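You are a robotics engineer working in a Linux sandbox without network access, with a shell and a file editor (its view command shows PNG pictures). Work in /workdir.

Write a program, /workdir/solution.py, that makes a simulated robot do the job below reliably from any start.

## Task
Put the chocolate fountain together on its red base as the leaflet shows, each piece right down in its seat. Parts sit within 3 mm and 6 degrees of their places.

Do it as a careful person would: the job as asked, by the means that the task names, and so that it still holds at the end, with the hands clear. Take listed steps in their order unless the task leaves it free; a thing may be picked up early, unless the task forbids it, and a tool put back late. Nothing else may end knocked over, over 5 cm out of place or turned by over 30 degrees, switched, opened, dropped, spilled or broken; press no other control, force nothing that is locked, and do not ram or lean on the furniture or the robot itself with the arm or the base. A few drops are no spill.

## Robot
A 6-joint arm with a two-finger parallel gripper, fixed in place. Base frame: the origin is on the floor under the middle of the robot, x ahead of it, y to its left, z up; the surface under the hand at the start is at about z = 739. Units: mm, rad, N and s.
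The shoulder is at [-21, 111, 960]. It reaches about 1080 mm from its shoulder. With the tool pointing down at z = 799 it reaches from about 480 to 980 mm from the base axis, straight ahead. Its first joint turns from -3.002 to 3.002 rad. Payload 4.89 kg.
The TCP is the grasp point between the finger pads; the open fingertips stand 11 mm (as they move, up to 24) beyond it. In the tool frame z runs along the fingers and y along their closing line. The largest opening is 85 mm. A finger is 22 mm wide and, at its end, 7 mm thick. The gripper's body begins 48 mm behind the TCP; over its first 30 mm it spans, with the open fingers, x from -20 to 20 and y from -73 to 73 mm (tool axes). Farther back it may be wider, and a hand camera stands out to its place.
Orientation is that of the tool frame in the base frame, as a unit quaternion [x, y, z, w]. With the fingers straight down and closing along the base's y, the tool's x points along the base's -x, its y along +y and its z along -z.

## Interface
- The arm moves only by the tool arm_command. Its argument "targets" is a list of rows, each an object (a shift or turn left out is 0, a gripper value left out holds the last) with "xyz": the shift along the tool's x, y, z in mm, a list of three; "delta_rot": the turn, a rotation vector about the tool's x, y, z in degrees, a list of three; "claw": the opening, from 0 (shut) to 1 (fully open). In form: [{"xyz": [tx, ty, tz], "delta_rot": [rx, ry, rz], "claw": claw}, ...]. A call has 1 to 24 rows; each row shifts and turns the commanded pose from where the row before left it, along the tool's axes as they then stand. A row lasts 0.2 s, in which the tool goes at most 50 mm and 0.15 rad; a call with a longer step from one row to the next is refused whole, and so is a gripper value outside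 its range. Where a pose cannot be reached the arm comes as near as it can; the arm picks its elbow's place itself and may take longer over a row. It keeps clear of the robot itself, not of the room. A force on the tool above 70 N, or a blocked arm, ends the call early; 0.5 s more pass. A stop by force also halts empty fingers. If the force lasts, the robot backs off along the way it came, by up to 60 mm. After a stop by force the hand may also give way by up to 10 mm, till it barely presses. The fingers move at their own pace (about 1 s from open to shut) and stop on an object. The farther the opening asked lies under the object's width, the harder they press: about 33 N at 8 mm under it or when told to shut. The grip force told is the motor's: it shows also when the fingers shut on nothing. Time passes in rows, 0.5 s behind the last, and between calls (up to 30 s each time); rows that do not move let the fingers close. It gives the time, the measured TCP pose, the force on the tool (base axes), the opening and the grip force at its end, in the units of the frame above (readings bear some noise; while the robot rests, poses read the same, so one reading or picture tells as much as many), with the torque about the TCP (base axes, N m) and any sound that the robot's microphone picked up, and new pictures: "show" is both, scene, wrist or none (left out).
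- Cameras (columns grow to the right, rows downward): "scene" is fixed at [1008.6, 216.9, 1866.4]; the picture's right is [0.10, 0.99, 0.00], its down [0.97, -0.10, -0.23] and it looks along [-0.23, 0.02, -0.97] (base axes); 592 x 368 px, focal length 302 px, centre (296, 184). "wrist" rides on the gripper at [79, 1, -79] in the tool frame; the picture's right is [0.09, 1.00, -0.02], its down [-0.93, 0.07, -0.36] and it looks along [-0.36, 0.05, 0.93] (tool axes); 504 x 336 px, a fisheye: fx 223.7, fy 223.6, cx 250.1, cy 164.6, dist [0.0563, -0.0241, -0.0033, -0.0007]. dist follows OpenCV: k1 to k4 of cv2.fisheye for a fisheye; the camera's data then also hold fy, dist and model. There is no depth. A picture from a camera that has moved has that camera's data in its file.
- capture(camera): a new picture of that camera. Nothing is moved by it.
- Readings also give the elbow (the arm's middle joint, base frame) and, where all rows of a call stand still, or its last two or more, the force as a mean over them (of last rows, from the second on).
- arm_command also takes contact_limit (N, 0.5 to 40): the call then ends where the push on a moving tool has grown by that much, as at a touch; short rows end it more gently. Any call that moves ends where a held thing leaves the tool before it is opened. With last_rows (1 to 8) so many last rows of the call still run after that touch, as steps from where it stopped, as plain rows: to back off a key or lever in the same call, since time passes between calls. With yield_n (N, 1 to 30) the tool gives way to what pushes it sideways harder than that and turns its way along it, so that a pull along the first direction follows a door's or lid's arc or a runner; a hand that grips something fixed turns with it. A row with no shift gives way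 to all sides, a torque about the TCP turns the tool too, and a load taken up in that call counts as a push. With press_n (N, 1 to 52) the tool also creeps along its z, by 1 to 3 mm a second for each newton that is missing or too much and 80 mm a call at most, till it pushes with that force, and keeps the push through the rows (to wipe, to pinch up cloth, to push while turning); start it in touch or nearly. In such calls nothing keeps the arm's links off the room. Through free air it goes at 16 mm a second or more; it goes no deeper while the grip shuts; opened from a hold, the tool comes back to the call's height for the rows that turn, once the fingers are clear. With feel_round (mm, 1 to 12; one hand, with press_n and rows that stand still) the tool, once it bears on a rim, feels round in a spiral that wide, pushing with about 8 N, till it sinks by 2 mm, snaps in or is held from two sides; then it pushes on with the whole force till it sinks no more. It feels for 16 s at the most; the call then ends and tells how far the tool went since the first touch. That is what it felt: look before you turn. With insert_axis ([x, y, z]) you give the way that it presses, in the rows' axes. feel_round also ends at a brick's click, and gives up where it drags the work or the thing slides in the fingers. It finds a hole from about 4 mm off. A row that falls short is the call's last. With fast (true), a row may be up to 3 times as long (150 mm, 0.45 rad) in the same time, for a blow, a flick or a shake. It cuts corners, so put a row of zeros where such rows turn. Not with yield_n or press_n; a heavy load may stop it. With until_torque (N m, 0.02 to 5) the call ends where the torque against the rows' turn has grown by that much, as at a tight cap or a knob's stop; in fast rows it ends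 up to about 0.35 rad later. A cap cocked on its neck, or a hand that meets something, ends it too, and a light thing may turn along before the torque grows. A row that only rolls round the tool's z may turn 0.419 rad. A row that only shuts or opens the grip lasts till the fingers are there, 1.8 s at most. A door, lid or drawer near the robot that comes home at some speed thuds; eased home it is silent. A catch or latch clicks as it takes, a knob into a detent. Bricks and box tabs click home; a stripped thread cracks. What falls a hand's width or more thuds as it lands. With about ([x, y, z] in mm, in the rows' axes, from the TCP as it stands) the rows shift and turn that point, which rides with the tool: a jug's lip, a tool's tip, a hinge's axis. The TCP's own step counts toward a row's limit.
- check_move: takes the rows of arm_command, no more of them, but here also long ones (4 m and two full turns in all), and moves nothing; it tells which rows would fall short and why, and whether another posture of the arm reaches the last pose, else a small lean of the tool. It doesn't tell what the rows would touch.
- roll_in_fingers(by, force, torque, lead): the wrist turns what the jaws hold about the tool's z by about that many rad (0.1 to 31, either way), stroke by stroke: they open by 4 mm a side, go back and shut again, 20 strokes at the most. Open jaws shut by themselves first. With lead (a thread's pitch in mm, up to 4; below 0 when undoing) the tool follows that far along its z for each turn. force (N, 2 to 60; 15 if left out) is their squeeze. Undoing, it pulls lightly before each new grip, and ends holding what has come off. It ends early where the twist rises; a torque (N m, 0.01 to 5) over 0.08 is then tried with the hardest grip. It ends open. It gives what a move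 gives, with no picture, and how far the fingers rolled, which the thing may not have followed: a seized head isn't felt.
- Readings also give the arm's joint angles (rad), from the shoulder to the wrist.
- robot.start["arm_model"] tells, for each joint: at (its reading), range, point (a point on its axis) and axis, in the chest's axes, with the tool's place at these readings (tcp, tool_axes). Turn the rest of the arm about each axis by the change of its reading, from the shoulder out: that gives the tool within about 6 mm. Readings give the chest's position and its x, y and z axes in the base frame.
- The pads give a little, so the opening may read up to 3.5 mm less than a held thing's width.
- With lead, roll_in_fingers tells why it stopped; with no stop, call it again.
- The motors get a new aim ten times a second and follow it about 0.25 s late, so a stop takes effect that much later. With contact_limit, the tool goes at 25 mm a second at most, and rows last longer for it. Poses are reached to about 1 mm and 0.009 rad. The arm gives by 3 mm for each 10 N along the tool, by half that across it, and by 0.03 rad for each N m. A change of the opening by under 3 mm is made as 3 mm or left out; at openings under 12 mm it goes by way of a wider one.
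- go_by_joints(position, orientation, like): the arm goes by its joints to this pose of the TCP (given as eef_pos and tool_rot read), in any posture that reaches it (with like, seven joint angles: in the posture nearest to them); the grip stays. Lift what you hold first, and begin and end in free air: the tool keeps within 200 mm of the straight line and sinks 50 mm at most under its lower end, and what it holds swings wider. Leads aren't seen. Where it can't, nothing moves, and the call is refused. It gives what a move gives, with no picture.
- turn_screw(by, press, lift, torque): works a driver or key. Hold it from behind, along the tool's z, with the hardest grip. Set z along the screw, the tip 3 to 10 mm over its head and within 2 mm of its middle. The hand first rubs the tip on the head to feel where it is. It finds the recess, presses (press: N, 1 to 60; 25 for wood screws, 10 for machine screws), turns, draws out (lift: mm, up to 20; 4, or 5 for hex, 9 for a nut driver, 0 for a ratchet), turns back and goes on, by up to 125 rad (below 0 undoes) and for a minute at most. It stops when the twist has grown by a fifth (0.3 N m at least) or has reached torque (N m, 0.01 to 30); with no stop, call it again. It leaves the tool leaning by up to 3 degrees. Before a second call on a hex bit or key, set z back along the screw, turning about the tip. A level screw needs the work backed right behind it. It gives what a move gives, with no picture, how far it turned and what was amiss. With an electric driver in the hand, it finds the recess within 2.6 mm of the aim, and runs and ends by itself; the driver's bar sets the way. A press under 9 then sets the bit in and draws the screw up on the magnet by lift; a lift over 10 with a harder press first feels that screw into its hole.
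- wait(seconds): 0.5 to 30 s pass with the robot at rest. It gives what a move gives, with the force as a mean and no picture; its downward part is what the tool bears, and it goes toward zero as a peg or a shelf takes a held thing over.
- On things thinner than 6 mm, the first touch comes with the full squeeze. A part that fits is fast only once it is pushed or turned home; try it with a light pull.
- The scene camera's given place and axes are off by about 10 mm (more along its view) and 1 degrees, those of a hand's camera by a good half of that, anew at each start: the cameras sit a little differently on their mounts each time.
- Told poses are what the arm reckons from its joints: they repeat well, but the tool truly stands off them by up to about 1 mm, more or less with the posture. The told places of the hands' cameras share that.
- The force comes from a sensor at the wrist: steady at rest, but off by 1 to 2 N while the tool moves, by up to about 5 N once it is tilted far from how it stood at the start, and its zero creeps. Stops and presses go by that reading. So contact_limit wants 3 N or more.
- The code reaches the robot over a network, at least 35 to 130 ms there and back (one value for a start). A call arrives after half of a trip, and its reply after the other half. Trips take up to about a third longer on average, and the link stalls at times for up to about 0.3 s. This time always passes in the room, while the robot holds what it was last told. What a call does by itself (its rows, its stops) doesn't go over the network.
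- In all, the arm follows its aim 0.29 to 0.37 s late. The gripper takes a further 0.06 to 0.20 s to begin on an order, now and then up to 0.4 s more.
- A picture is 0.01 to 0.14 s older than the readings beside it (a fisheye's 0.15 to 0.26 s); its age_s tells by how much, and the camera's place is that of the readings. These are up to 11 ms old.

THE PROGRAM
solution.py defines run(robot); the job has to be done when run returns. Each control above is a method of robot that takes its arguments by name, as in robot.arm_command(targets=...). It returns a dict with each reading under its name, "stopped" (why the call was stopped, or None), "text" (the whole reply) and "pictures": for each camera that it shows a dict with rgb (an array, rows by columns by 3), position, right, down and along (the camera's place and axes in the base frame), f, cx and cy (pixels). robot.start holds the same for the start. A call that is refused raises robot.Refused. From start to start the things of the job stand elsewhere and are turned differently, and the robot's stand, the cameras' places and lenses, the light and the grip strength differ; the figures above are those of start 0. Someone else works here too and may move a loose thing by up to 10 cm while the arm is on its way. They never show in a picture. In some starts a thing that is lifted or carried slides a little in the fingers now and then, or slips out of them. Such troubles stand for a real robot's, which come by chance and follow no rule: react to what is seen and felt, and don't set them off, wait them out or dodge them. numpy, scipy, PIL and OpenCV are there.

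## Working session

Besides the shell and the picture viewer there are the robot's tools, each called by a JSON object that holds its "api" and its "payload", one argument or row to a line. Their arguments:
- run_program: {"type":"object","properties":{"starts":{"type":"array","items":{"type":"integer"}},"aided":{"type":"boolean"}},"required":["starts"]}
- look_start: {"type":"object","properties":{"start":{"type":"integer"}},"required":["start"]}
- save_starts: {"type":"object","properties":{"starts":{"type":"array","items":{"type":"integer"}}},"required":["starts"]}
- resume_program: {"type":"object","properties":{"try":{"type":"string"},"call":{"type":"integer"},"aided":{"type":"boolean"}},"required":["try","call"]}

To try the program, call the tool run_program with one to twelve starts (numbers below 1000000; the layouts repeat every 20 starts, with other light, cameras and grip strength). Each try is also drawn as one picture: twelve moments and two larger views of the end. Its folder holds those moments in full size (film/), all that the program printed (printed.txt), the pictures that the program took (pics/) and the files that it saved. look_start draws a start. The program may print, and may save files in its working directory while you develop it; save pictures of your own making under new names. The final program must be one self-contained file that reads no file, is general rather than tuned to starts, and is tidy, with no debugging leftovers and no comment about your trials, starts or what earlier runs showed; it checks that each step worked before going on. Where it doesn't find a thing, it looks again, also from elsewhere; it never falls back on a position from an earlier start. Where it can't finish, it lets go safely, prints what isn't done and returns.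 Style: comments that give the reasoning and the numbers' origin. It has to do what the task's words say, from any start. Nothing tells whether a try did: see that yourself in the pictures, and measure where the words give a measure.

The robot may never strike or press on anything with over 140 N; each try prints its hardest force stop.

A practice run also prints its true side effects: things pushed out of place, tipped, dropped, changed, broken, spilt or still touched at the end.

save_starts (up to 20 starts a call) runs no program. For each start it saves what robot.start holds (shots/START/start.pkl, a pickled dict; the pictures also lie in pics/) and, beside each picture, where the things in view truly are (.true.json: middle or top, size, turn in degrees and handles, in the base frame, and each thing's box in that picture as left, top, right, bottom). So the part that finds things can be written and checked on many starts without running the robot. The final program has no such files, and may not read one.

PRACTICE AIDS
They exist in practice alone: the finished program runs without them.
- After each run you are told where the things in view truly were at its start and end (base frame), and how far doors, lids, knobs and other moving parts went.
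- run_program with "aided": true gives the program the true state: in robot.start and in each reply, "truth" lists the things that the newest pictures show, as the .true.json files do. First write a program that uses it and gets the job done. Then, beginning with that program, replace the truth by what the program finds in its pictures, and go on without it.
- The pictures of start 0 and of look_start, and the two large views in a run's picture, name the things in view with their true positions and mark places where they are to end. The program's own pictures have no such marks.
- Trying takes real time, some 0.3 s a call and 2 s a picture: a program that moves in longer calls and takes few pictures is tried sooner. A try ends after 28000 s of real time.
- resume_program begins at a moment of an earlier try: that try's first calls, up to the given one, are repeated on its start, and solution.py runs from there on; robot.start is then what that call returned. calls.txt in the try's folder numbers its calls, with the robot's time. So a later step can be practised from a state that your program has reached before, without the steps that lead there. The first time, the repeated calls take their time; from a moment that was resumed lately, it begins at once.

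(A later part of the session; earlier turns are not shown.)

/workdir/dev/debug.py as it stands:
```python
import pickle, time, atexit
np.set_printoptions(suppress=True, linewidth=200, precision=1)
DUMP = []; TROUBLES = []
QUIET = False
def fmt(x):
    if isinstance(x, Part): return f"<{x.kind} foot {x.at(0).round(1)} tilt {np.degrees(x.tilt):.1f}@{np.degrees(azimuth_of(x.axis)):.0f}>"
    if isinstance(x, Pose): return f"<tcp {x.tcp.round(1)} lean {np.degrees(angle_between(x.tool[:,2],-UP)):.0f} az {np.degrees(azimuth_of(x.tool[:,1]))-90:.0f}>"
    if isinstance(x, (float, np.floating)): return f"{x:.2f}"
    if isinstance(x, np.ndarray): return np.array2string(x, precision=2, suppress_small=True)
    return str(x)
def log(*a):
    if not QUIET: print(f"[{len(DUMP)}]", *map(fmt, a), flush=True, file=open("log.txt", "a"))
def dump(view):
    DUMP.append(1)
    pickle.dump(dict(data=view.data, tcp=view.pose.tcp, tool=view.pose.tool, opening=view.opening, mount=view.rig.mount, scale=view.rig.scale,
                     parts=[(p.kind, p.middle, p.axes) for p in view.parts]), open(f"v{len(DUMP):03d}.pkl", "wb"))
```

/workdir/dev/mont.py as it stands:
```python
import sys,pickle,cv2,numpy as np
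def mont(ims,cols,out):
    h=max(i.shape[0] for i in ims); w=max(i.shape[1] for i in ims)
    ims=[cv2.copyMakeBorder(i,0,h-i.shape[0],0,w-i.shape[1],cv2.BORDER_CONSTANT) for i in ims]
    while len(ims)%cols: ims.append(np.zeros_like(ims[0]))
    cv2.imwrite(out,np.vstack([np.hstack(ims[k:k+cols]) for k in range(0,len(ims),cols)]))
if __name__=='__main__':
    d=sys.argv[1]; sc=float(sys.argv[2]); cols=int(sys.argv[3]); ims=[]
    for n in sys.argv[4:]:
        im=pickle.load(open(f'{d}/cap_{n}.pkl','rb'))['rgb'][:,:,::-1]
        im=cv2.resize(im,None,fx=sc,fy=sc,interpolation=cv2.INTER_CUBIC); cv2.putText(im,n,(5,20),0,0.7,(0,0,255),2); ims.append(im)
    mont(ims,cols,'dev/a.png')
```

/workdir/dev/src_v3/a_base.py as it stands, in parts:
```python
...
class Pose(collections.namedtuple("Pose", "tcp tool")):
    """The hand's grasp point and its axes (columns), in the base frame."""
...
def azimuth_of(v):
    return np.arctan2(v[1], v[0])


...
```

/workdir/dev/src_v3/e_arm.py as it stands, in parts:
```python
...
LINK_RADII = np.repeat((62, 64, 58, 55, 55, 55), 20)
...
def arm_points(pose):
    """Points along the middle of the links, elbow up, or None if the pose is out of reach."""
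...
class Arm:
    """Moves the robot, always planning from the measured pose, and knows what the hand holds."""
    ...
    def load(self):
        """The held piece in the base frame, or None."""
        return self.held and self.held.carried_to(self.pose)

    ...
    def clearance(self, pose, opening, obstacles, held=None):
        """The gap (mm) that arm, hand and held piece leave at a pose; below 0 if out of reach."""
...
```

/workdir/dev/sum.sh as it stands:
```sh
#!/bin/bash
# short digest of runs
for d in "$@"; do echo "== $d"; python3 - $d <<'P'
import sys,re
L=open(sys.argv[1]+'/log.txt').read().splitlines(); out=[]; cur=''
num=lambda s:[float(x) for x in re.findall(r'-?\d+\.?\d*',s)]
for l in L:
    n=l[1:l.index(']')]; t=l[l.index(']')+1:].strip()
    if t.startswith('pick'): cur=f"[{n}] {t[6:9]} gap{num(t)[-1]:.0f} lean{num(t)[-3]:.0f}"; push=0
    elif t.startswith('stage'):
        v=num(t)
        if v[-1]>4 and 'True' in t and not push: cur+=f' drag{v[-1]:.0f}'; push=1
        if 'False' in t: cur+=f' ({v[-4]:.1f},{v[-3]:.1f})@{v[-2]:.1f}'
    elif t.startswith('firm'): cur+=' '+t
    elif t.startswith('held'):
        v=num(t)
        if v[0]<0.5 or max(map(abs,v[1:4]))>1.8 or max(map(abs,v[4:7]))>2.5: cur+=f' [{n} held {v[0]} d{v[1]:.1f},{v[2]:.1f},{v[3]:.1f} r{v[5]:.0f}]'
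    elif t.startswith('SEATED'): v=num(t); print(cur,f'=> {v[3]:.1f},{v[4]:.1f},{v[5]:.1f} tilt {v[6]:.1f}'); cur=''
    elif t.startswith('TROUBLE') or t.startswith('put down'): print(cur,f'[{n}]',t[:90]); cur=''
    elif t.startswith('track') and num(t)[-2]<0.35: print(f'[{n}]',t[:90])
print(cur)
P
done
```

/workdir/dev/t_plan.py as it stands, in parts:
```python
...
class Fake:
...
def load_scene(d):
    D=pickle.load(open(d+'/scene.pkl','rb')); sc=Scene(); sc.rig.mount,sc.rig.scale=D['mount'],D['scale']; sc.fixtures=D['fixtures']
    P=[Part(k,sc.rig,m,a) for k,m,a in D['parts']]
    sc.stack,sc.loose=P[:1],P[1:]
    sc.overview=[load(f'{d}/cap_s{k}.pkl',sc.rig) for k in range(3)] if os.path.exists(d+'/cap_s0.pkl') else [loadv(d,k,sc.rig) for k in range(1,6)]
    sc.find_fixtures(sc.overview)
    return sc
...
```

{"api": "run_program", "payload": {
  "starts": [43,45,46,47,49,55,57,59]
}}

```text
start 43: the program ran to its end; ended at 717 s after 446 calls; force stops 0; side effects: none; picture: runs/020_start43/film.png
truly, at the start (base frame, mm): fountain motor base middle [806.0, -108.0, 798.0], turned -109.0 degrees; fountain basin middle [631.0, -406.0, 776.0], turned 36.0 degrees; fountain auger middle [652.0, -92.0, 840.0], turned -14.0 degrees; column piece middle [770.0, -225.0, 778.0], turned -91.0 degrees; large fountain tier middle [759.0, 227.0, 775.0], turned 164.0 degrees; column piece middle [917.0, 198.0, 778.0], turned -137.0 degrees; medium fountain tier middle [930.0, 55.0, 773.0], turned -15.0 degrees; column piece middle [880.0, -352.0, 767.0], turned -166.0 degrees; small fountain tier middle [620.0, -239.0, 775.0], turned 122.0 degrees; fountain crown middle [783.0, -575.0, 761.0], turned -31.0 degrees; chocolate fountain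 leaflet middle [537.0, 174.0, 879.0], turned 76.0 degrees
truly, at the end (base frame, mm): fountain motor base middle [806.0, -108.0, 798.0], turned -109.0 degrees; fountain basin middle [806.0, -108.0, 832.0], turned 109.0 degrees; large fountain tier middle [805.0, -108.0, 872.0], turned 78.0 degrees; medium fountain tier middle [804.0, -108.0, 923.0], turned 3.0 degrees; small fountain tier middle [804.0, -108.0, 974.0], turned -57.0 degrees; fountain crown middle [804.0, -108.0, 998.0], turned 15.0 degrees; teal t-shirt middle [440.0, -287.0, 780.0], its own corners (two of the hem, then the upper outer ends) [[416.0, -271.0, 780.0], [428.0, -320.0, 748.0], [477.0, -233.0, 748.0], [464.0, -407.0, 748.0]], the middle of its top edge [483.0, -319.0, 748.0], 18% lying open; teal parts board middle [745.0, -125.0, 759.0], turned 78.0 degrees
The fountain is put together; each piece was felt and seen to sit in its seat.

start 45: the program ran to its end; ended at 731 s after 447 calls; force stops 0; side effects: none; picture: runs/020_start45/film.png
truly, at the start (base frame, mm): fountain motor base middle [751.0, -104.0, 795.0], turned 88.0 degrees; fountain basin middle [649.0, -426.0, 773.0], turned 39.0 degrees; fountain auger middle [622.0, -56.0, 838.0], turned 131.0 degrees; column piece middle [766.0, -231.0, 775.0], turned 36.0 degrees; large fountain tier middle [743.0, 235.0, 772.0], turned -108.0 degrees; column piece middle [853.0, 269.0, 775.0], turned -144.0 degrees; medium fountain tier middle [952.0, 53.0, 761.0], turned -150.0 degrees; column piece middle [869.0, -287.0, 764.0], turned 142.0 degrees; small fountain tier middle [654.0, -227.0, 772.0], turned 30.0 degrees; fountain crown middle [883.0, -395.0, 758.0], turned -123.0 degrees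; chocolate fountain leaflet middle [535.0, 227.0, 876.0], turned 79.0 degrees; teal parts board middle [728.0, -95.0, 756.0], turned 77.0 degrees
truly, at the end (base frame, mm): fountain motor base middle [751.0, -104.0, 795.0], turned 88.0 degrees; fountain basin middle [751.0, -104.0, 830.0], turned 102.0 degrees; large fountain tier middle [751.0, -104.0, 871.0], turned 165.0 degrees; medium fountain tier middle [751.0, -104.0, 923.0], turned -102.0 degrees; column piece middle [751.0, -105.0, 952.0], turned 124.0 degrees; small fountain tier middle [751.0, -105.0, 975.0], turned -47.0 degrees; fountain crown middle [752.0, -105.0, 998.0], turned -106.0 degrees; chocolate fountain leaflet middle [535.0, 227.0, 876.0], turned 79.0 degrees
The fountain is put together; each piece was felt and seen to sit in its seat.

start 46: the program ran to its end; ended at 837 s after 546 calls; force stops 0; side effects: none; picture: runs/020_start46/film.png
truly, at the start (base frame, mm): fountain motor base middle [820.0, 104.0, 785.0], turned -16.0 degrees; fountain basin middle [670.0, -253.0, 764.0], turned -93.0 degrees; fountain auger middle [619.0, 25.0, 827.0], turned 80.0 degrees; column piece middle [763.0, -113.0, 765.0], turned -59.0 degrees; large fountain tier middle [665.0, 307.0, 763.0], turned 78.0 degrees; column piece middle [880.0, 412.0, 765.0], turned -115.0 degrees; medium fountain tier middle [872.0, 288.0, 763.0], turned 78.0 degrees; column piece middle [916.0, -222.0, 754.0], turned -58.0 degrees; small fountain tier middle [624.0, -98.0, 763.0], turned 145.0 degrees; fountain crown middle [866.0, -130.0, 749.0], turned -19.0 degrees; chocolate fountain leaflet middle [476.0, 385.0, 866.0], turned 90.0 degrees
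truly, at the end (base frame, mm): fountain motor base middle [820.0, 104.0, 785.0], turned -16.0 degrees; fountain basin middle [820.0, 104.0, 820.0], turned -16.0 degrees; large fountain tier middle [820.0, 104.0, 860.0], turned -5.0 degrees; medium fountain tier middle [820.0, 104.0, 911.0], turned 96.0 degrees; column piece middle [819.0, 104.0, 940.0], turned -81.0 degrees; small fountain tier middle [820.0, 104.0, 962.0], turned -127.0 degrees; fountain crown middle [820.0, 104.0, 985.0], turned 27.0 degrees; chocolate fountain leaflet middle [476.0, 385.0, 866.0], turned 90.0 degrees
Trouble: the auger slipped out of the fingers.
Trouble: the column piece slipped out of the fingers.
The fountain is put together; each piece was felt and seen to sit in its seat.

start 47: the program ran to its end; ended at 647 s after 442 calls; force stops 0; side effects: none; picture: runs/020_start47/film.png
truly, at the start (base frame, mm): fountain motor base middle [743.0, 106.0, 798.0], turned 104.0 degrees; fountain basin middle [621.0, -266.0, 776.0], turned -151.0 degrees; fountain auger middle [551.0, 64.0, 842.0], turned 90.0 degrees; column piece middle [776.0, -113.0, 778.0], turned -40.0 degrees; large fountain tier middle [568.0, 342.0, 775.0], turned 76.0 degrees; column piece middle [843.0, 413.0, 766.0], turned 160.0 degrees; medium fountain tier middle [828.0, 290.0, 770.0], turned -141.0 degrees; column piece middle [805.0, -258.0, 767.0], turned 3.0 degrees; small fountain tier middle [574.0, -83.0, 775.0], turned 150.0 degrees; fountain crown middle [864.0, -178.0, 760.0], turned -118.0 degrees; chocolate fountain leaflet middle [386.0, 409.0, 877.0], turned 89.0 degrees
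truly, at the end (base frame, mm): fountain motor base middle [743.0, 106.0, 798.0], turned 104.0 degrees; fountain basin middle [744.0, 106.0, 834.0], turned -102.0 degrees; large fountain tier middle [744.0, 106.0, 876.0], turned -9.0 degrees; medium fountain tier middle [744.0, 106.0, 929.0], turned -124.0 degrees; small fountain tier middle [744.0, 106.0, 982.0], turned -177.0 degrees; fountain crown middle [744.0, 105.0, 1007.0], turned -83.0 degrees; chocolate fountain leaflet middle [386.0, 409.0, 877.0], turned 89.0 degrees
The fountain is put together; each piece was felt and seen to sit in its seat.

start 49: the program ran to its end; ended at 673 s after 445 calls; force stops 0; side effects: none; picture: runs/020_start49/film.png
truly, at the start (base frame, mm): fountain motor base middle [659.0, 294.0, 799.0], turned 83.0 degrees; fountain basin middle [671.0, -99.0, 777.0], turned 138.0 degrees; fountain auger middle [518.0, 248.0, 843.0], turned 97.0 degrees; column piece middle [692.0, 135.0, 779.0], turned 9.0 degrees; large fountain tier middle [464.0, 577.0, 776.0], turned 123.0 degrees; column piece middle [644.0, 644.0, 779.0], turned -26.0 degrees; medium fountain tier middle [742.0, 512.0, 771.0], turned 179.0 degrees; column piece middle [831.0, 51.0, 767.0], turned -27.0 degrees; small fountain tier middle [591.0, 39.0, 776.0], turned -19.0 degrees; fountain crown middle [849.0, -41.0, 762.0], turned -151.0 degrees; teal t-shirt middle [408.0, 5.0, 779.0], its own corners (two of the hem, then the upper outer ends) [[379.0, 10.0, 780.0], [411.0, -29.0, 747.0], [418.0, 71.0, 747.0], [481.0, -92.0, 747.0]], the middle of its top edge [460.0, -5.0, 748.0], 18% lying open; teal parts board middle [622.0, 255.0, 759.0], turned 104.0 degrees
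truly, at the end (base frame, mm): fountain motor base middle [659.0, 294.0, 799.0], turned 83.0 degrees; fountain basin middle [659.0, 293.0, 835.0], turned -153.0 degrees; large fountain tier middle [659.0, 293.0, 877.0], turned 47.0 degrees; medium fountain tier middle [659.0, 293.0, 929.0], turned -134.0 degrees; small fountain tier middle [659.0, 293.0, 982.0], turned -89.0 degrees; fountain crown middle [659.0, 293.0, 1006.0], turned -109.0 degrees; teal parts board middle [622.0, 255.0, 759.0], turned 104.0 degrees
The fountain is put together; each piece was felt and seen to sit in its seat.

start 55: the program ran to its end; ended at 765 s after 442 calls; force stops 0; side effects: none; picture: runs/020_start55/film.png
truly, at the start (base frame, mm): fountain motor base middle [811.0, 173.0, 790.0], turned 81.0 degrees; fountain basin middle [753.0, -234.0, 767.0], turned 82.0 degrees; fountain auger middle [660.0, 119.0, 834.0], turned 8.0 degrees; column piece middle [830.0, 28.0, 769.0], turned 108.0 degrees; large fountain tier middle [629.0, 416.0, 766.0], turned 124.0 degrees; column piece middle [737.0, 527.0, 769.0], turned -37.0 degrees; medium fountain tier middle [826.0, 440.0, 766.0], turned -137.0 degrees; column piece middle [894.0, -50.0, 769.0], turned -142.0 degrees; small fountain tier middle [667.0, -40.0, 766.0], turned -176.0 degrees; fountain crown middle [902.0, -296.0, 763.0], turned -92.0 degrees; chocolate fountain leaflet middle [437.0, 324.0, 868.0], turned 96.0 degrees
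truly, at the end (base frame, mm): fountain motor base middle [811.0, 173.0, 790.0], turned 81.0 degrees; fountain basin middle [812.0, 172.0, 826.0], turned 108.0 degrees; fountain auger middle [811.0, 173.0, 903.0], turned -43.0 degrees; column piece middle [811.0, 173.0, 899.0], turned 24.0 degrees; large fountain tier middle [629.0, 416.0, 766.0], turned 124.0 degrees; column piece middle [811.0, 173.0, 856.0], turned -72.0 degrees; medium fountain tier middle [826.0, 440.0, 766.0], turned -137.0 degrees; column piece middle [894.0, -50.0, 769.0], turned -142.0 degrees; small fountain tier middle [667.0, -40.0, 766.0], turned -176.0 degrees; fountain crown middle [902.0, -296.0, 763.0], turned -92.0 degrees; teal parts board middle [754.0, 114.0, 749.0], turned 96.0 degrees; chocolate fountain leaflet middle [433.0, 323.0, 868.0], turned 95.0 degrees
Trouble: the column piece slipped out of the fingers.
Trouble: the column piece has turned in the fingers.
Trouble: the column piece is not right down in its seat.
Trouble: the column piece is not right down in its seat.
Trouble: the column piece is not right down in its seat.
Not put on: column piece, large tier, column piece, medium tier, column piece, small tier, crown

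start 57: the program ran to its end; ended at 867 s after 574 calls; force stops 0; side effects: none; picture: runs/020_start57/film.png
truly, at the start (base frame, mm): fountain motor base middle [815.0, 235.0, 799.0], turned -49.0 degrees; fountain basin middle [744.0, -73.0, 776.0], turned -23.0 degrees; fountain auger middle [650.0, 218.0, 843.0], turned 132.0 degrees; column piece middle [812.0, 86.0, 778.0], turned 175.0 degrees; large fountain tier middle [629.0, 553.0, 775.0], turned 117.0 degrees; column piece middle [763.0, 570.0, 778.0], turned 77.0 degrees; medium fountain tier middle [867.0, 662.0, 770.0], turned 87.0 degrees; column piece middle [903.0, -49.0, 778.0], turned -146.0 degrees; small fountain tier middle [656.0, 73.0, 775.0], turned -145.0 degrees; fountain crown middle [962.0, -200.0, 761.0], turned 70.0 degrees; chocolate fountain leaflet middle [435.0, 542.0, 878.0], turned 98.0 degrees
truly, at the end (base frame, mm): fountain motor base middle [814.0, 233.0, 799.0], turned -51.0 degrees; fountain basin middle [814.0, 233.0, 835.0], turned 1.0 degrees; large fountain tier middle [813.0, 233.0, 878.0], turned 30.0 degrees; medium fountain tier middle [813.0, 233.0, 931.0], turned 80.0 degrees; small fountain tier middle [813.0, 233.0, 985.0], turned 89.0 degrees; fountain crown middle [813.0, 232.0, 1010.0], turned 114.0 degrees; chocolate fountain leaflet middle [440.0, 545.0, 878.0], turned 99.0 degrees; teal parts board middle [746.0, 213.0, 758.0], turned 96.0 degrees
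Trouble: the auger is not right down in its seat.
The fountain is put together; each piece was felt and seen to sit in its seat.

start 59: the program ran to its end; ended at 681 s after 435 calls; force stops 0; side effects: none; picture: runs/020_start59/film.png
truly, at the start (base frame, mm): fountain motor base middle [735.0, 129.0, 790.0], turned 107.0 degrees; fountain basin middle [638.0, -167.0, 769.0], turned 41.0 degrees; fountain auger middle [570.0, 102.0, 832.0], turned 159.0 degrees; column piece middle [740.0, -72.0, 771.0], turned 89.0 degrees; large fountain tier middle [581.0, 334.0, 768.0], turned -95.0 degrees; column piece middle [803.0, 577.0, 759.0], turned 169.0 degrees; medium fountain tier middle [782.0, 303.0, 768.0], turned 68.0 degrees; column piece middle [872.0, -143.0, 759.0], turned -157.0 degrees; small fountain tier middle [582.0, -28.0, 768.0], turned 116.0 degrees; fountain crown middle [872.0, -13.0, 754.0], turned 67.0 degrees; teal t-shirt middle [417.0, -85.0, 772.0], its own corners (two of the hem, then the upper outer ends) [[390.0, -75.0, 773.0], [414.0, -119.0, 740.0], [439.0, -22.0, 740.0], [472.0, -194.0, 740.0]], the middle of its top edge [467.0, -104.0, 741.0], 18% lying open; teal parts board middle [677.0, 115.0, 752.0], turned 91.0 degrees
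truly, at the end (base frame, mm): fountain motor base middle [735.0, 129.0, 790.0], turned 107.0 degrees; fountain basin middle [735.0, 129.0, 824.0], turned 25.0 degrees; large fountain tier middle [735.0, 129.0, 864.0], turned -162.0 degrees; medium fountain tier middle [733.0, 129.0, 915.0], turned 113.0 degrees; column piece middle [733.0, 129.0, 944.0], turned -124.0 degrees; small fountain tier middle [734.0, 129.0, 965.0], turned -6.0 degrees; fountain crown middle [734.0, 129.0, 989.0], turned 48.0 degrees; chocolate fountain leaflet middle [380.0, 472.0, 872.0], turned 92.0 degrees
The fountain is put together; each piece was felt and seen to sit in its seat.
```

```bash
cd /workdir && dev/sum.sh runs/020_start55 runs/020_start57 runs/020_start46; grep -v cand runs/020_start55/log.txt | sed -n '/pick <col/,$p' | cut -c1-220 | head -70
```

```text
== runs/020_start55
[12] bas gap37 lean26 (0.3,0.6)@0.4 => 0.2,0.5,0.4 tilt 0.2
[24] aug gap39 lean42 (0.2,-0.0)@-0.2 => -0.7,-0.1,-0.1 tilt 0.8
[38] col gap35 lean45 [43] TROUBLE the column piece slipped out of the fingers
[49] col gap10 lean43 [53 held 0.4 d-0.1,0.0,-0.0 r-0] [55 held 0.47 d0.1,0.1,0.0 r-0] [56 held 0.48 d-0.1,0.2,-0.1 r-0] [57 held 0.49 d0.2,0.1,0.1 r-0] drag20 [58 held 0.4 d-0.0,-0.1,-0.1 r0] [59 held 0.39 d16.3,-0.0,0.1 r34] (-2.9,-0.5)@-3.6 [60 held 0.0 d-0.0,-0.0,0.0 r0] [60] TROUBLE the column piece has turned in the fingers
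[79] col gap24 lean41 drag22 [88 held 0.43 d-4.7,0.2,-13.9 r18] (-5.1,-0.7)@49.7 [89 held 0.53 d-6.5,-0.1,1.8 r-15] => 3.5,-0.4,-2.0 tilt 3.3
 [93] TROUBLE the column piece is not right down in its seat
 => 3.5,0.1,-2.3 tilt 2.8
 [112] TROUBLE the column piece is not right down in its seat
 => 3.6,0.1,-2.3 tilt 2.6
 [131] TROUBLE the column piece is not right down in its seat

== runs/020_start57
[12] bas gap38 lean25 (0.1,-0.3)@0.9 [21 held 0.78 d0.8,-0.1,-4.6 r-2] (0.8,-0.3)@7.5 [22 held 0.76 d1.0,-0.0,-0.9 r6] (0.9,1.0)@10.6 (-1.1,-0.1)@8.4 (-1.6,-1.4)@6.3 firm 0.24 => -1.8,-1.4,0.6 tilt 0.3
[28] aug gap60 lean42 (0.6,0.6)@16.7 (2.1,-0.4)@16.5 (0.3,1.3)@16.5 (-0.1,0.9)@16.5 (-2.2,-1.4)@0.8 => -2.4,-1.8,0.7 tilt 0.1
 [45] TROUBLE the auger is not right down in its seat
[51] aug gap60 lean42 (-2.0,-1.2)@0.7 => -2.3,-1.4,0.7 tilt 0.2
[59] col gap36 lean41 drag18 (-0.1,0.2)@-0.6 => -0.0,0.2,-0.8 tilt 0.4
[73] lar gap57 lean42 (0.3,-0.6)@4.1 firm 2.64 [84 held 0.61 d1.8,0.0,0.7 r1] => 0.2,-0.2,0.7 tilt 0.2
[87] col gap51 lean42 [93 held 0.76 d1.8,0.3,1.8 r-2] (0.6,0.4)@98.4 => -1.0,-0.7,-0.3 tilt 0.4
[101] med gap5 lean43 [105 held 0.74 d-1.8,0.7,-1.9 r-0] [106] put down <tcp [ 738.  -114.9  802.3] lean 50 az 30> <medium tier foot [ 753.6 -104.7  757.
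[110] med gap46 lean42 (0.1,0.0)@0.8 => -0.3,-0.2,0.6 tilt 0.1
[124] col gap33 lean42 drag15 (0.1,0.6)@0.4 => 0.1,0.2,0.2 tilt 0.5
[138] sma gap26 lean42 (0.1,-0.2)@0.9 => 0.0,-0.1,0.9 tilt 0.3
[152] cro gap60 lean41 (0.3,0.1)@-0.2 => 0.6,-0.3,-0.4 tilt 0.3

== runs/020_start46
[12] bas gap32 lean26 (0.6,0.1)@0.1 => 0.5,-0.4,0.4 tilt 0.2
[24] aug gap45 lean42 [28] TROUBLE the auger slipped out of the fingers
[34] aug gap59 lean42 (-0.7,-0.5)@0.6 => -1.1,-0.3,0.8 tilt 0.1
[46] col gap32 lean45 drag12 [56 held 0.57 d-1.1,-0.3,0.3 r-4] (0.4,0.3)@0.1 [57 held 0.68 d4.0,0.3,-0.3 r7] => 0.6,2.0,0.2 tilt 1.4
[62] lar gap38 lean42 (0.0,-0.9)@0.3 => -0.7,-0.9,0.5 tilt 0.1
[81] col gap39 lean42 [86] TROUBLE the column piece slipped out of the fingers
[92] col gap38 lean28 drag12 (0.4,0.1)@-0.5 => 0.0,0.2,-0.2 tilt 0.5
[106] med gap30 lean42 (0.1,0.0)@1.2 => -0.3,0.1,1.1 tilt 0.7
[120] col gap37 lean42 drag16 (-0.3,-0.3)@0.4 => -0.1,0.2,-0.7 tilt 0.9
[134] sma gap34 lean42 (-0.3,-0.3)@1.2 => -0.5,-0.2,1.3 tilt 0.8
[148] cro gap40 lean36 (-0.1,-0.3)@-0.3 => 0.2,-0.2,-0.4 tilt 0.9

[38] pick <column piece foot [736.6 526.4 747. ] tilt 3.7@105> <tcp [729.6 533.6 785. ] lean 45 az -37> gap 35.12
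[39]   seen <column piece foot [736.3 527.3 747.9] tilt 0.4@46> 0.82
[40]   seen <column piece foot [736.2 527.5 747.9] tilt 0.5@-7> 0.84
[41]   seen <column piece foot [736.3 527.5 747.8] tilt 0.5@-17> 0.82
[42]   held 0.78 d [-0.05  0.32 -0.  ] rot [-0.02 -0.06  0.02] <column piece foot [736.5 527.7 747.9] tilt 0.4@-17> w 38.40 F [0.23, 1.84, 1.33]
[43]   held 0.79 d [0.03 0.04 0.13] rot [ 0.01 -0.03 -0.01] <column piece foot [736.4 527.6 817.4] tilt 0.4@-14> w 38.40 F [-0.09, 1.86, -0.14]
[43]   SLIP at <tcp [779.3 286.7 992.5] lean 42 az 12> 0.00 stopped in row 14: the held thing left the tool; the commanded pose is now the measured one
[43] TROUBLE the column piece slipped out of the fingers
[48]   stock <column piece foot [829.2  28.2 747.7] tilt 1.1@125>
[48]   stock <column piece foot [893.1 -49.  746.7] tilt 3.5@-43>
[48]   stock <column piece foot [720.8 260.1 737.5] tilt 1.5@152>
[48]   stock <large tier foot [628.7 416.1 747.5] tilt 0.3@104>
[48]   stock <small tier foot [666.7 -40.3 747.1] tilt 0.4@-167>
[48]   stock <crown foot [ 902.1 -295.4  747. ] tilt 3.9@-69>
[48]   stock <medium tier foot [824.1 439.8 746.7] tilt 1.0@35>
[49] pick <column piece foot [720.8 260.1 737.5] tilt 1.5@152> <tcp [719.  268.6 776. ] lean 43 az -83> gap 10.03
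[50]   seen <column piece foot [719.8 260.8 737.6] tilt 0.9@-55> 0.50
[51]    there? <column piece foot [719.8 260.8 737.6] tilt 0.9@-55> 0.41 1 [0.12 0.81 0.94]
[51]   seen <column piece foot [719.9 260.8 738.1] tilt 0.5@-41> 0.40
[52]   seen <column piece foot [720.  260.9 738.2] tilt 0.3@-76> 0.55
[53]   held 0.40 d [-0.06  0.04 -0.01] rot [ 0.01 -0.01 -0.01] <column piece foot [720.  260.8 738.3] tilt 0.3@-74> w 37.20 F [-1.05, 0.72, 2.06]
[54]   held 0.52 d [0.28 0.04 0.25] rot [ 0.03 -0.04 -0.02] <column piece foot [695.6 284.7 808.4] tilt 0.3@-66> w 37.20 F [-1.27, 1.85, 0.96]
[55]   held 0.47 d [0.07 0.11 0.01] rot [-0.01 -0.04  0.01] <column piece foot [ 810.5  173.8 1028.6] tilt 0.2@-68> w 37.20 F [0.34, 1.73, -1.53]
[55]  stage 182.74 nudge [0. 0. 0.] 25 arrived True off [ -0.03  -0.85 182.61] push 1.10
[56]   held 0.48 d [-0.13  0.16 -0.13] rot [-0.01 -0.03  0.01] <column piece foot [ 810.5  172.6 1008.4] tilt 0.3@139> w 37.20 F [0.32, 0.68, -0.23]
[56]  stage 167.74 nudge [0. 0. 0.] 25 arrived True off [ -0.55   0.1  167.56] push 0.20
[57]   held 0.49 d [0.17 0.1  0.06] rot [-0.01 -0.01  0.01] <column piece foot [809.9 173.5 992.8] tilt 0.2@-79> w 37.20 F [0.47, 0.77, -1.19]
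[57]  stage 31 nudge [0. 0. 0.] 25 arrived True off [-0.63 -0.32 30.72] push 19.60
[58]   held 0.40 d [-0.03 -0.13 -0.14] rot [ 0.02  0.03 -0.01] <column piece foot [809.8 172.7 856. ] tilt 0.3@108> w 37.20 F [2.6, 1.33, 18.37]
[58]  stage 14 nudge [0. 0. 0.] 25 arrived True off [-0.14 -0.28 14.41] push 21.30
[59]   held 0.39 d [16.34 -0.04  0.11] rot [-0.09 34.19 -0.12] <column piece foot [798.4 170.3 828.7] tilt 37.0@12> w 37.20 F [1.32, 0.68, 19.56]
[59]   stopped: row 19: the force on the tool changed b <tcp [793.6 169.4 868.6] lean 64 az 11> short [-2.06 -0.22 -1.02] F [2.1, 2.0, 1.4]
[59]  stage -5 nudge [0. 0. 0.] 27.00 arrived False off [-2.85 -0.5  -3.59] push 2.80
[60]   held 0.00 d [-0. -0.  0.] rot [ 0.  0. -0.] <column piece foot [807.8 172.8 821.9] tilt 14.3@9> w 37.20 F [2.37, 1.71, 1.85]
[60] TROUBLE the column piece has turned in the fingers
[62]   released <column piece foot [807.8 172.8 821.9] tilt 14.3@9> -> 0.21 <column piece foot [817.9 173.9 824.7] tilt 9.3@-175>
[67]    there? <column piece foot [807.8 172.8 821.9] tilt 14.3@9> 0.35 3 [-0.99 -0.17  3.89]
[67]    there? <auger foot [811.  172.9 816.3] tilt 0.8@-170> 0.47 5 [ 0.5  -0.11  0.59]
[78]   stock <column piece foot [829.2  28.2 747.7] tilt 1.1@125>
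[78]   stock <column piece foot [895.8 -52.7 742.7] tilt 3.9@-3>
[78]   stock <crown foot [ 902.1 -295.4  747. ] tilt 3.9@-69>
[78]   stock <medium tier foot [824.1 439.8 746.7] tilt 1.0@35>
[78]   stock <large tier foot [628.7 416.1 747.5] tilt 0.3@104>
[78]   stock <small tier foot [666.7 -40.3 747.1] tilt 0.4@-167>
[79] pick <column piece foot [829.2  28.2 747.7] tilt 1.1@125> <tcp [829.1  20.8 786.4] lean 41 az -268> gap 24.23
[80]   seen <column piece foot [829.1  28.6 747.9] tilt 0.1@-31> 0.78
[81]   seen <column piece foot [829.1  28.5 747.9] tilt 0.3@68> 0.77
[82]   seen <column piece foot [829.   28.5 747.8] tilt 0.3@57> 0.76
[83]   held 0.78 d [ 0.06 -0.04  0.08] rot [ 0.02 -0.06 -0.02] <column piece foot [829.1  28.5 747.7] tilt 0.2@54> w 37.20 F [0.96, -0.36, -1.39]
[84]   held 0.67 d [0.24 0.11 0.17] rot [ 0.01 -0.07 -0.01] <column piece foot [828.6  28.8 817.2] tilt 0.4@-20> w 37.20 F [2.03, -0.51, -1.61]
[85]   held 0.79 d [-0.13  0.02 -0.06] rot [ 0.   -0.02 -0.  ] <column piece foot [ 811.4  173.  1028.9] tilt 0.4@-114> w 37.20 F [0.26, 0.45, -0.84]
[85]  stage 182.74 nudge [0. 0. 0.] 25 arrived True off [ -0.29  -0.1  182.6 ] push 0.00
[86]   held 0.80 d [-0.13 -0.24 -0.14] rot [ 0.01 -0.07 -0.01] <column piece foot [ 810.3  172.9 1008.4] tilt 0.2@-17> w 37.20 F [0.85, 1.06, -0.69]
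[86]  stage 167.74 nudge [0. 0. 0.] 25 arrived True off [ -0.06  -0.37 168.04] push 0.10
[87]   held 0.78 d [-0.03  0.09  0.08] rot [-0.03  0.02  0.03] <column piece foot [810.4 172.9 993.2] tilt 0.4@99> w 37.20 F [0.44, 1.83, -0.72]
[87]  stage 31 nudge [0. 0. 0.] 25 arrived True off [-0.11  0.36 36.77] push 22.00
[88]   held 0.43 d [ -4.67   0.19 -13.95] rot [ 0.04 17.78  0.06] <column piece foot [804.6 172.6 875.5] tilt 17.5@13> w 37.20 F [1.55, -0.14, 21.12]
[88]   stopped: row 5: the force on the tool changed by <tcp [802.1 171.5 899.9] lean 44 az 12> short [ -1.4   -0.62 -34.69] F [1.2, -0.8, 0.4]
[88]  stage 14 nudge [0. 0. 0.] 25 arrived False off [-5.07 -0.74 49.69] push 1.20
[89]   held 0.53 d [-6.45 -0.06  1.79] rot [ -0.09 -15.14   0.05] <column piece foot [811.5 173.6 878.3] tilt 0.8@3> w 37.20 F [1.52, -0.91, 0.15]
[91]   released <column piece foot [811.5 173.6 878.3] tilt 0.8@3> -> 0.65 <column piece foot [810.2 173.5 877.9] tilt 1.0@25>
[91]   stopped: row 13: the force on the tool changed b <tcp [803.9 172.6 942.4] lean 43 az -2> short [ -0.98   1.07 -58.82] F [0.9, 0.8, -0.2]
[91]  pushed [ 0.99 -1.12 49.76] -0.20
[93]   released <column piece foot [810.6 173.3 825.3] tilt 0.0@0> -> 0.39 <column piece foot [815.3 172.8 823.3] tilt 3.3@173>
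[93] SEATED? column piece [ 4.76 -0.51 -1.97] [ 3.55 -0.36 -2.  ] 3.26 t 560.30
[93] TROUBLE the column piece is not right down in its seat
[98]    there? <auger foot [811.  172.9 816.3] tilt 0.8@-170> 0.37 5 [1.42 0.46 0.3 ]
[109]   stock <column piece foot [892.5 -49.6 748.2] tilt 2.6@56>
[109]   stock <large tier foot [628.7 416.1 747.5] tilt 0.3@104>
[109]   stock <medium tier foot [824.1 439.8 746.7] tilt 1.0@35>
```

View /workdir/runs/020_start55/film.png

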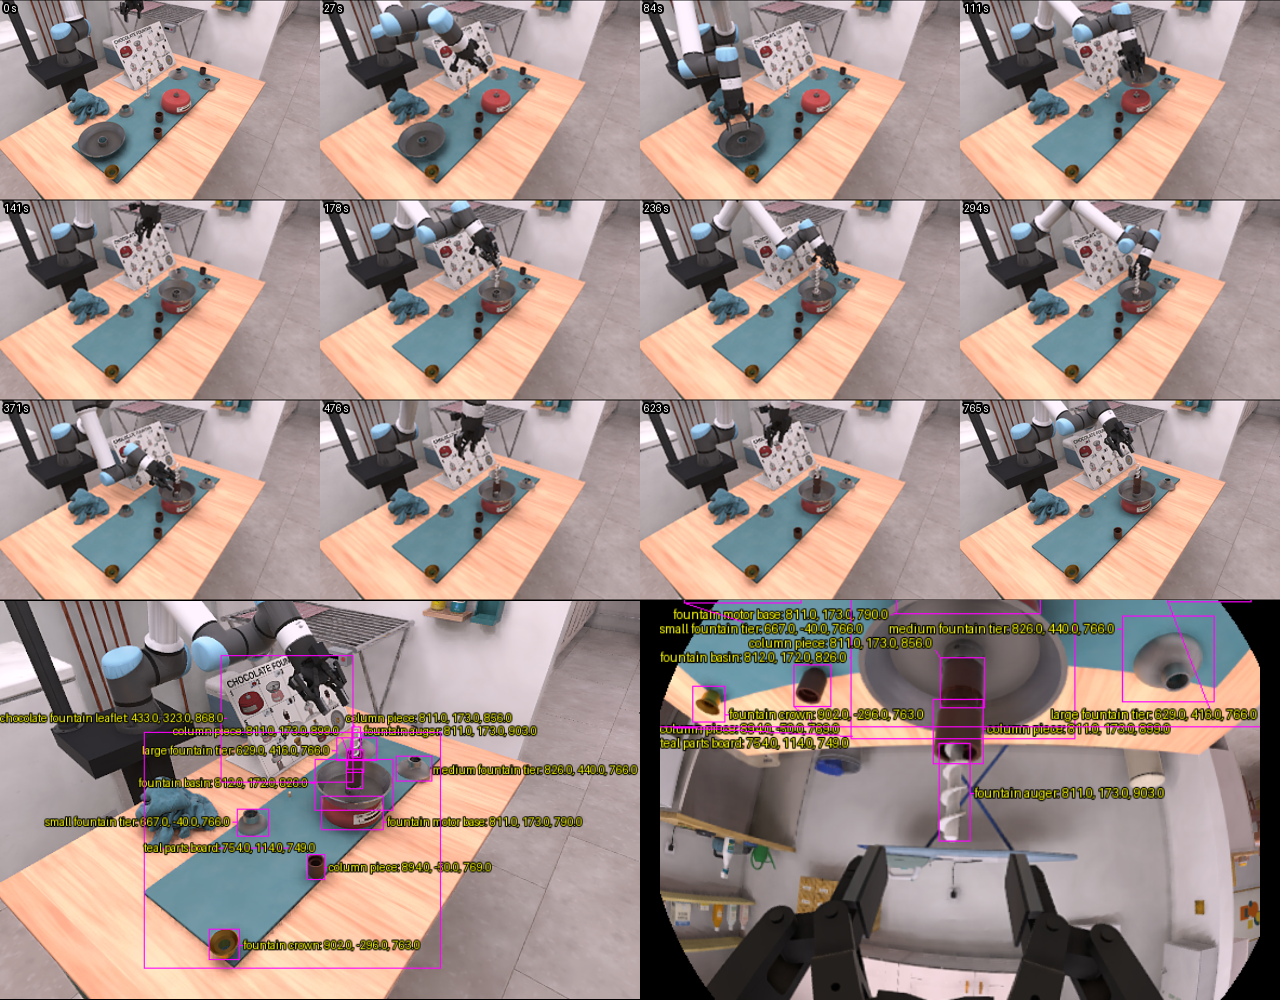

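```bash
cd /workdir && cat dev/common.py dev/crops.py dev/ov.py; python3 dev/crops.py runs/020_start55 720 261 759 45 5 44 45 46 47 48 49 50 51 52 53
```

```text
import sys,pickle,glob,json,time,os; sys.path.insert(0,'dev')
os.environ['OMP_NUM_THREADS']='1'; os.environ['OPENBLAS_NUM_THREADS']='1'
for f in sorted(glob.glob('src/[a-y]*.py')): exec(compile(open(f).read(),f,'exec'))
from mont import mont
np.set_printoptions(suppress=True,linewidth=200,precision=2)
short={'fountain motor base':'base','fountain basin':'basin','fountain auger':'auger','column piece':'column piece','large fountain tier':'large tier','medium fountain tier':'medium tier','small fountain tier':'small tier','fountain crown':'crown'}
def load(f,rig):
    d=pickle.load(open(f,'rb'))
    return View(d,Pose(np.array(d['eef']),Rotation.from_quat(d['rot']).as_matrix()),d['width'],rig)
def overlay(v,parts,size=500,crop=True):
    pxs=[v.outline(p)[1] for p in parts]; px=np.vstack(pxs)
    if crop and len(px): lo=np.maximum(px.min(0)-12,0).astype(int); hi=(px.max(0)+12).astype(int)
    else: lo=np.array([0,0]); hi=np.array(v.rgb.shape[1::-1])
    S=size/(hi-lo).max()
    im=cv2.resize(v.data['rgb'][lo[1]:hi[1],lo[0]:hi[0],::-1],None,fx=S,fy=S,interpolation=cv2.INTER_CUBIC)
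    for q in px: cv2.circle(im,tuple(np.round((q-lo+0.5)*S-0.5).astype(int)),1 if S>1.8 else 0,(0,255,0),-1)
    return im
exec(open('dev/debug.py').read())
np.set_printoptions(suppress=True,linewidth=200,precision=2)
def loadv(run,n,rig=None):
    d=pickle.load(open(f'{run}/v{n:03d}.pkl','rb'))
    if rig is None: rig=Rig(); rig.mount,rig.scale=d['mount'],d['scale']
    return View(d['data'],Pose(d['tcp'],d['tool']),d['opening'],rig,[Part(k,rig,m,a) for k,m,a in d['parts']])
# crops.py RUN x y z halfmm cols n... : crops round a world point
exec(open('dev/common.py').read())
run=sys.argv[1]; P=np.array(sys.argv[2:5],float); half=float(sys.argv[5]); ims=[]
for n in map(int,sys.argv[7:]):
    v=loadv(run,n); c=v.project(P); r=half*v.data['f']/np.linalg.norm(v.eye-P); S=170/r
    im=cv2.warpAffine(v.data['rgb'][:,:,::-1],np.array([[S,0,170-S*c[0]],[0,S,170-S*c[1]]]),(340,340),flags=cv2.INTER_CUBIC)
    cv2.putText(im,str(n),(5,20),0,0.7,(0,0,255),2); ims.append(im)
mont(ims,int(sys.argv[6]),'dev/a.png')
# ov.py RUN kind size cols n n n ... : overlay of the stored part of that kind (last one), or 'all' / 'none'
exec(open('dev/common.py').read())
run,kind,size,cols=sys.argv[1:5]; ims=[]
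for n in map(int,sys.argv[5:]):
    v=loadv(run,n)
    if kind=='none': im=cv2.resize(v.data['rgb'][:,:,::-1],None,fx=int(size)/504,fy=int(size)/504,interpolation=cv2.INTER_CUBIC)
    else: im=overlay(v,v.parts if kind=='all' else [p for p in v.parts if p.kind.startswith(kind)][-1:],int(size),kind!='all')
    cv2.putText(im,str(n),(5,20),0,0.7,(0,0,255),2); ims.append(im)
mont(ims,int(cols),'dev/a.png')
```

View /workdir/dev/a.png

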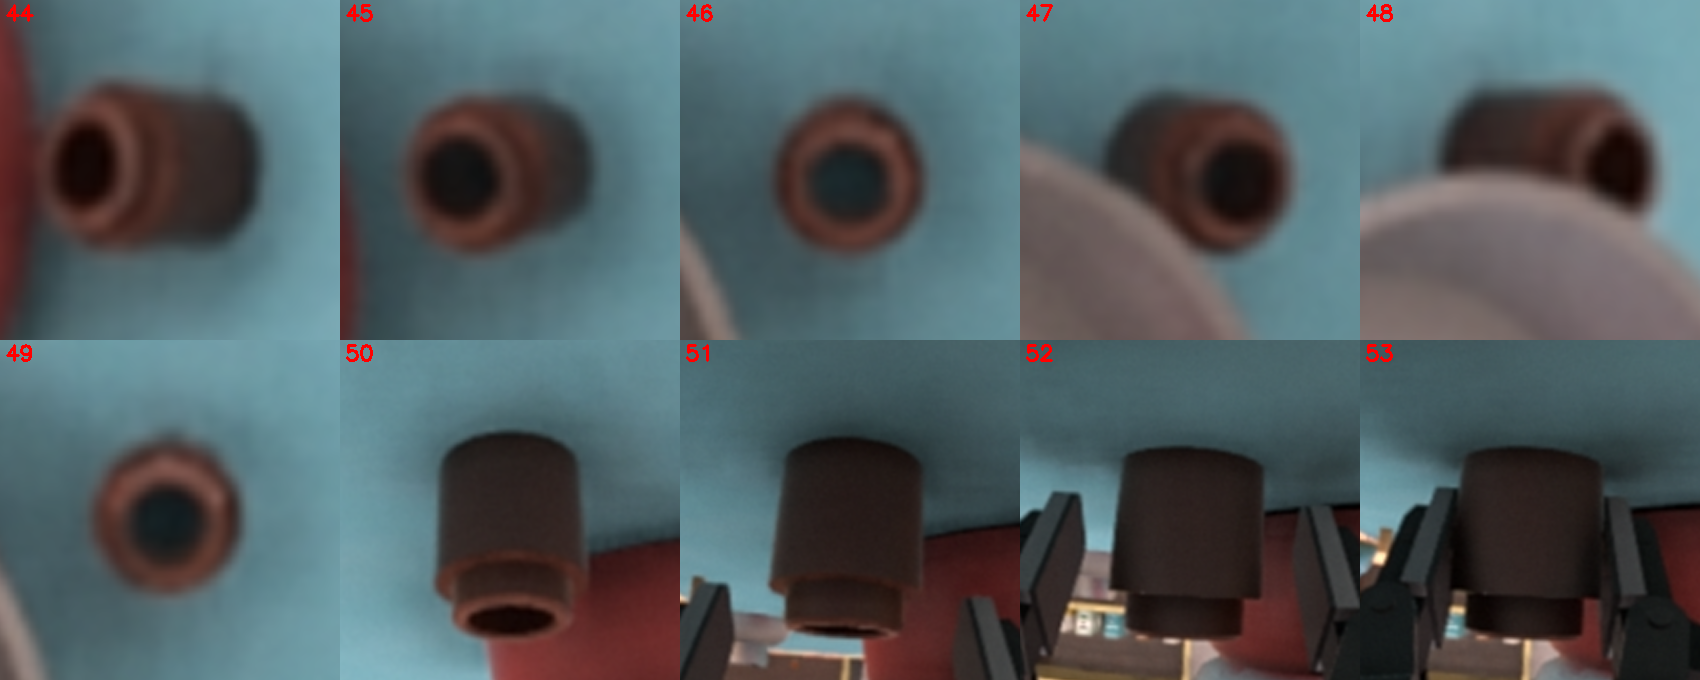

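```bash
cd /workdir && cat > dev/t_leaf.py <<'P'
import sys; args=sys.argv[1:]; sys.argv=['']
exec(open('dev/t_plan.py').read())
for d in args:
    sc=load_scene(d); L=sc.fixtures; T=cKDTree(L); print(d,'leaflet est',L.mean(0),'top',L[:,2].max(), 'turn', np.degrees(azimuth_of(L[-1]-L[-32*2+31] )))
    arm=Arm(Fake(pickle.load(open(d+'/start.pkl','rb'))),sc)
    for f in sorted(glob.glob(d+'/v*.pkl')):
        D=pickle.load(open(f,'rb')); p=Pose(D['tcp'],D['tool']); pts=arm_points(p)
        if pts is None: print(f[-8:],'none',fmt(p)); continue
        g=T.query(pts)[0]-LINK_RADII; c=arm.clearance(p,D['opening'],T)
        if min(g.min(),c)<30: print(f[-8:],fmt(p),'link',g.argmin()//20,g.argmin()%20,'gap %.0f hand %.0f'%(g.min(),c),'at',L[T.query(pts[g.argmin()])[1]].round())
P
python3 dev/t_leaf.py runs/020_start55 runs/020_start57; python3 -c "
import json,glob
for s in (15,17):
  for th in json.load(open(glob.glob(f'/workdir/shots/{s}/pics/*scene*.true.json')[0])):
    if 'leaf' in th['name']: print(th)
"
```

```text
runs/020_start55 leaflet est [456.64 326.34 865.44] top 996.6408081390355 turn 95.83333333333314
v060.pkl <tcp [793.6 169.4 868.7] lean 64 az 11> link 4 0 gap -11 hand -11 at [489. 126. 844.]
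v061.pkl <tcp [793.5 169.3 867.8] lean 64 az 11> link 4 0 gap -11 hand -11 at [489. 126. 844.]
v062.pkl <tcp [793.3 169.4 912.3] lean 64 az 11> link 4 0 gap 11 hand 11 at [470. 124. 878.]
runs/020_start57 leaflet est [457.94 541.66 875.06] top 1006.2675858810848 turn 97.50000000000004
v103.pkl <tcp [852.9 652.8 823.9] lean 42 az 40> link 1 8 gap 19 hand 19 at [ 411.  321. 1006.]
v104.pkl <tcp [853.7 652.6 801.4] lean 42 az 40> link 1 8 gap 6 hand 6 at [ 411.  321. 1006.]
v105.pkl <tcp [854.5 652.7 798.9] lean 42 az 39> link 1 8 gap 4 hand 4 at [ 411.  321. 1006.]Traceback (most recent call last):
  File "<string>", line 5, in <module>
    if 'leaf' in th['name']: print(th)
                 ~~^^^^^^^^
TypeError: string indices must be integers, not 'str'
```

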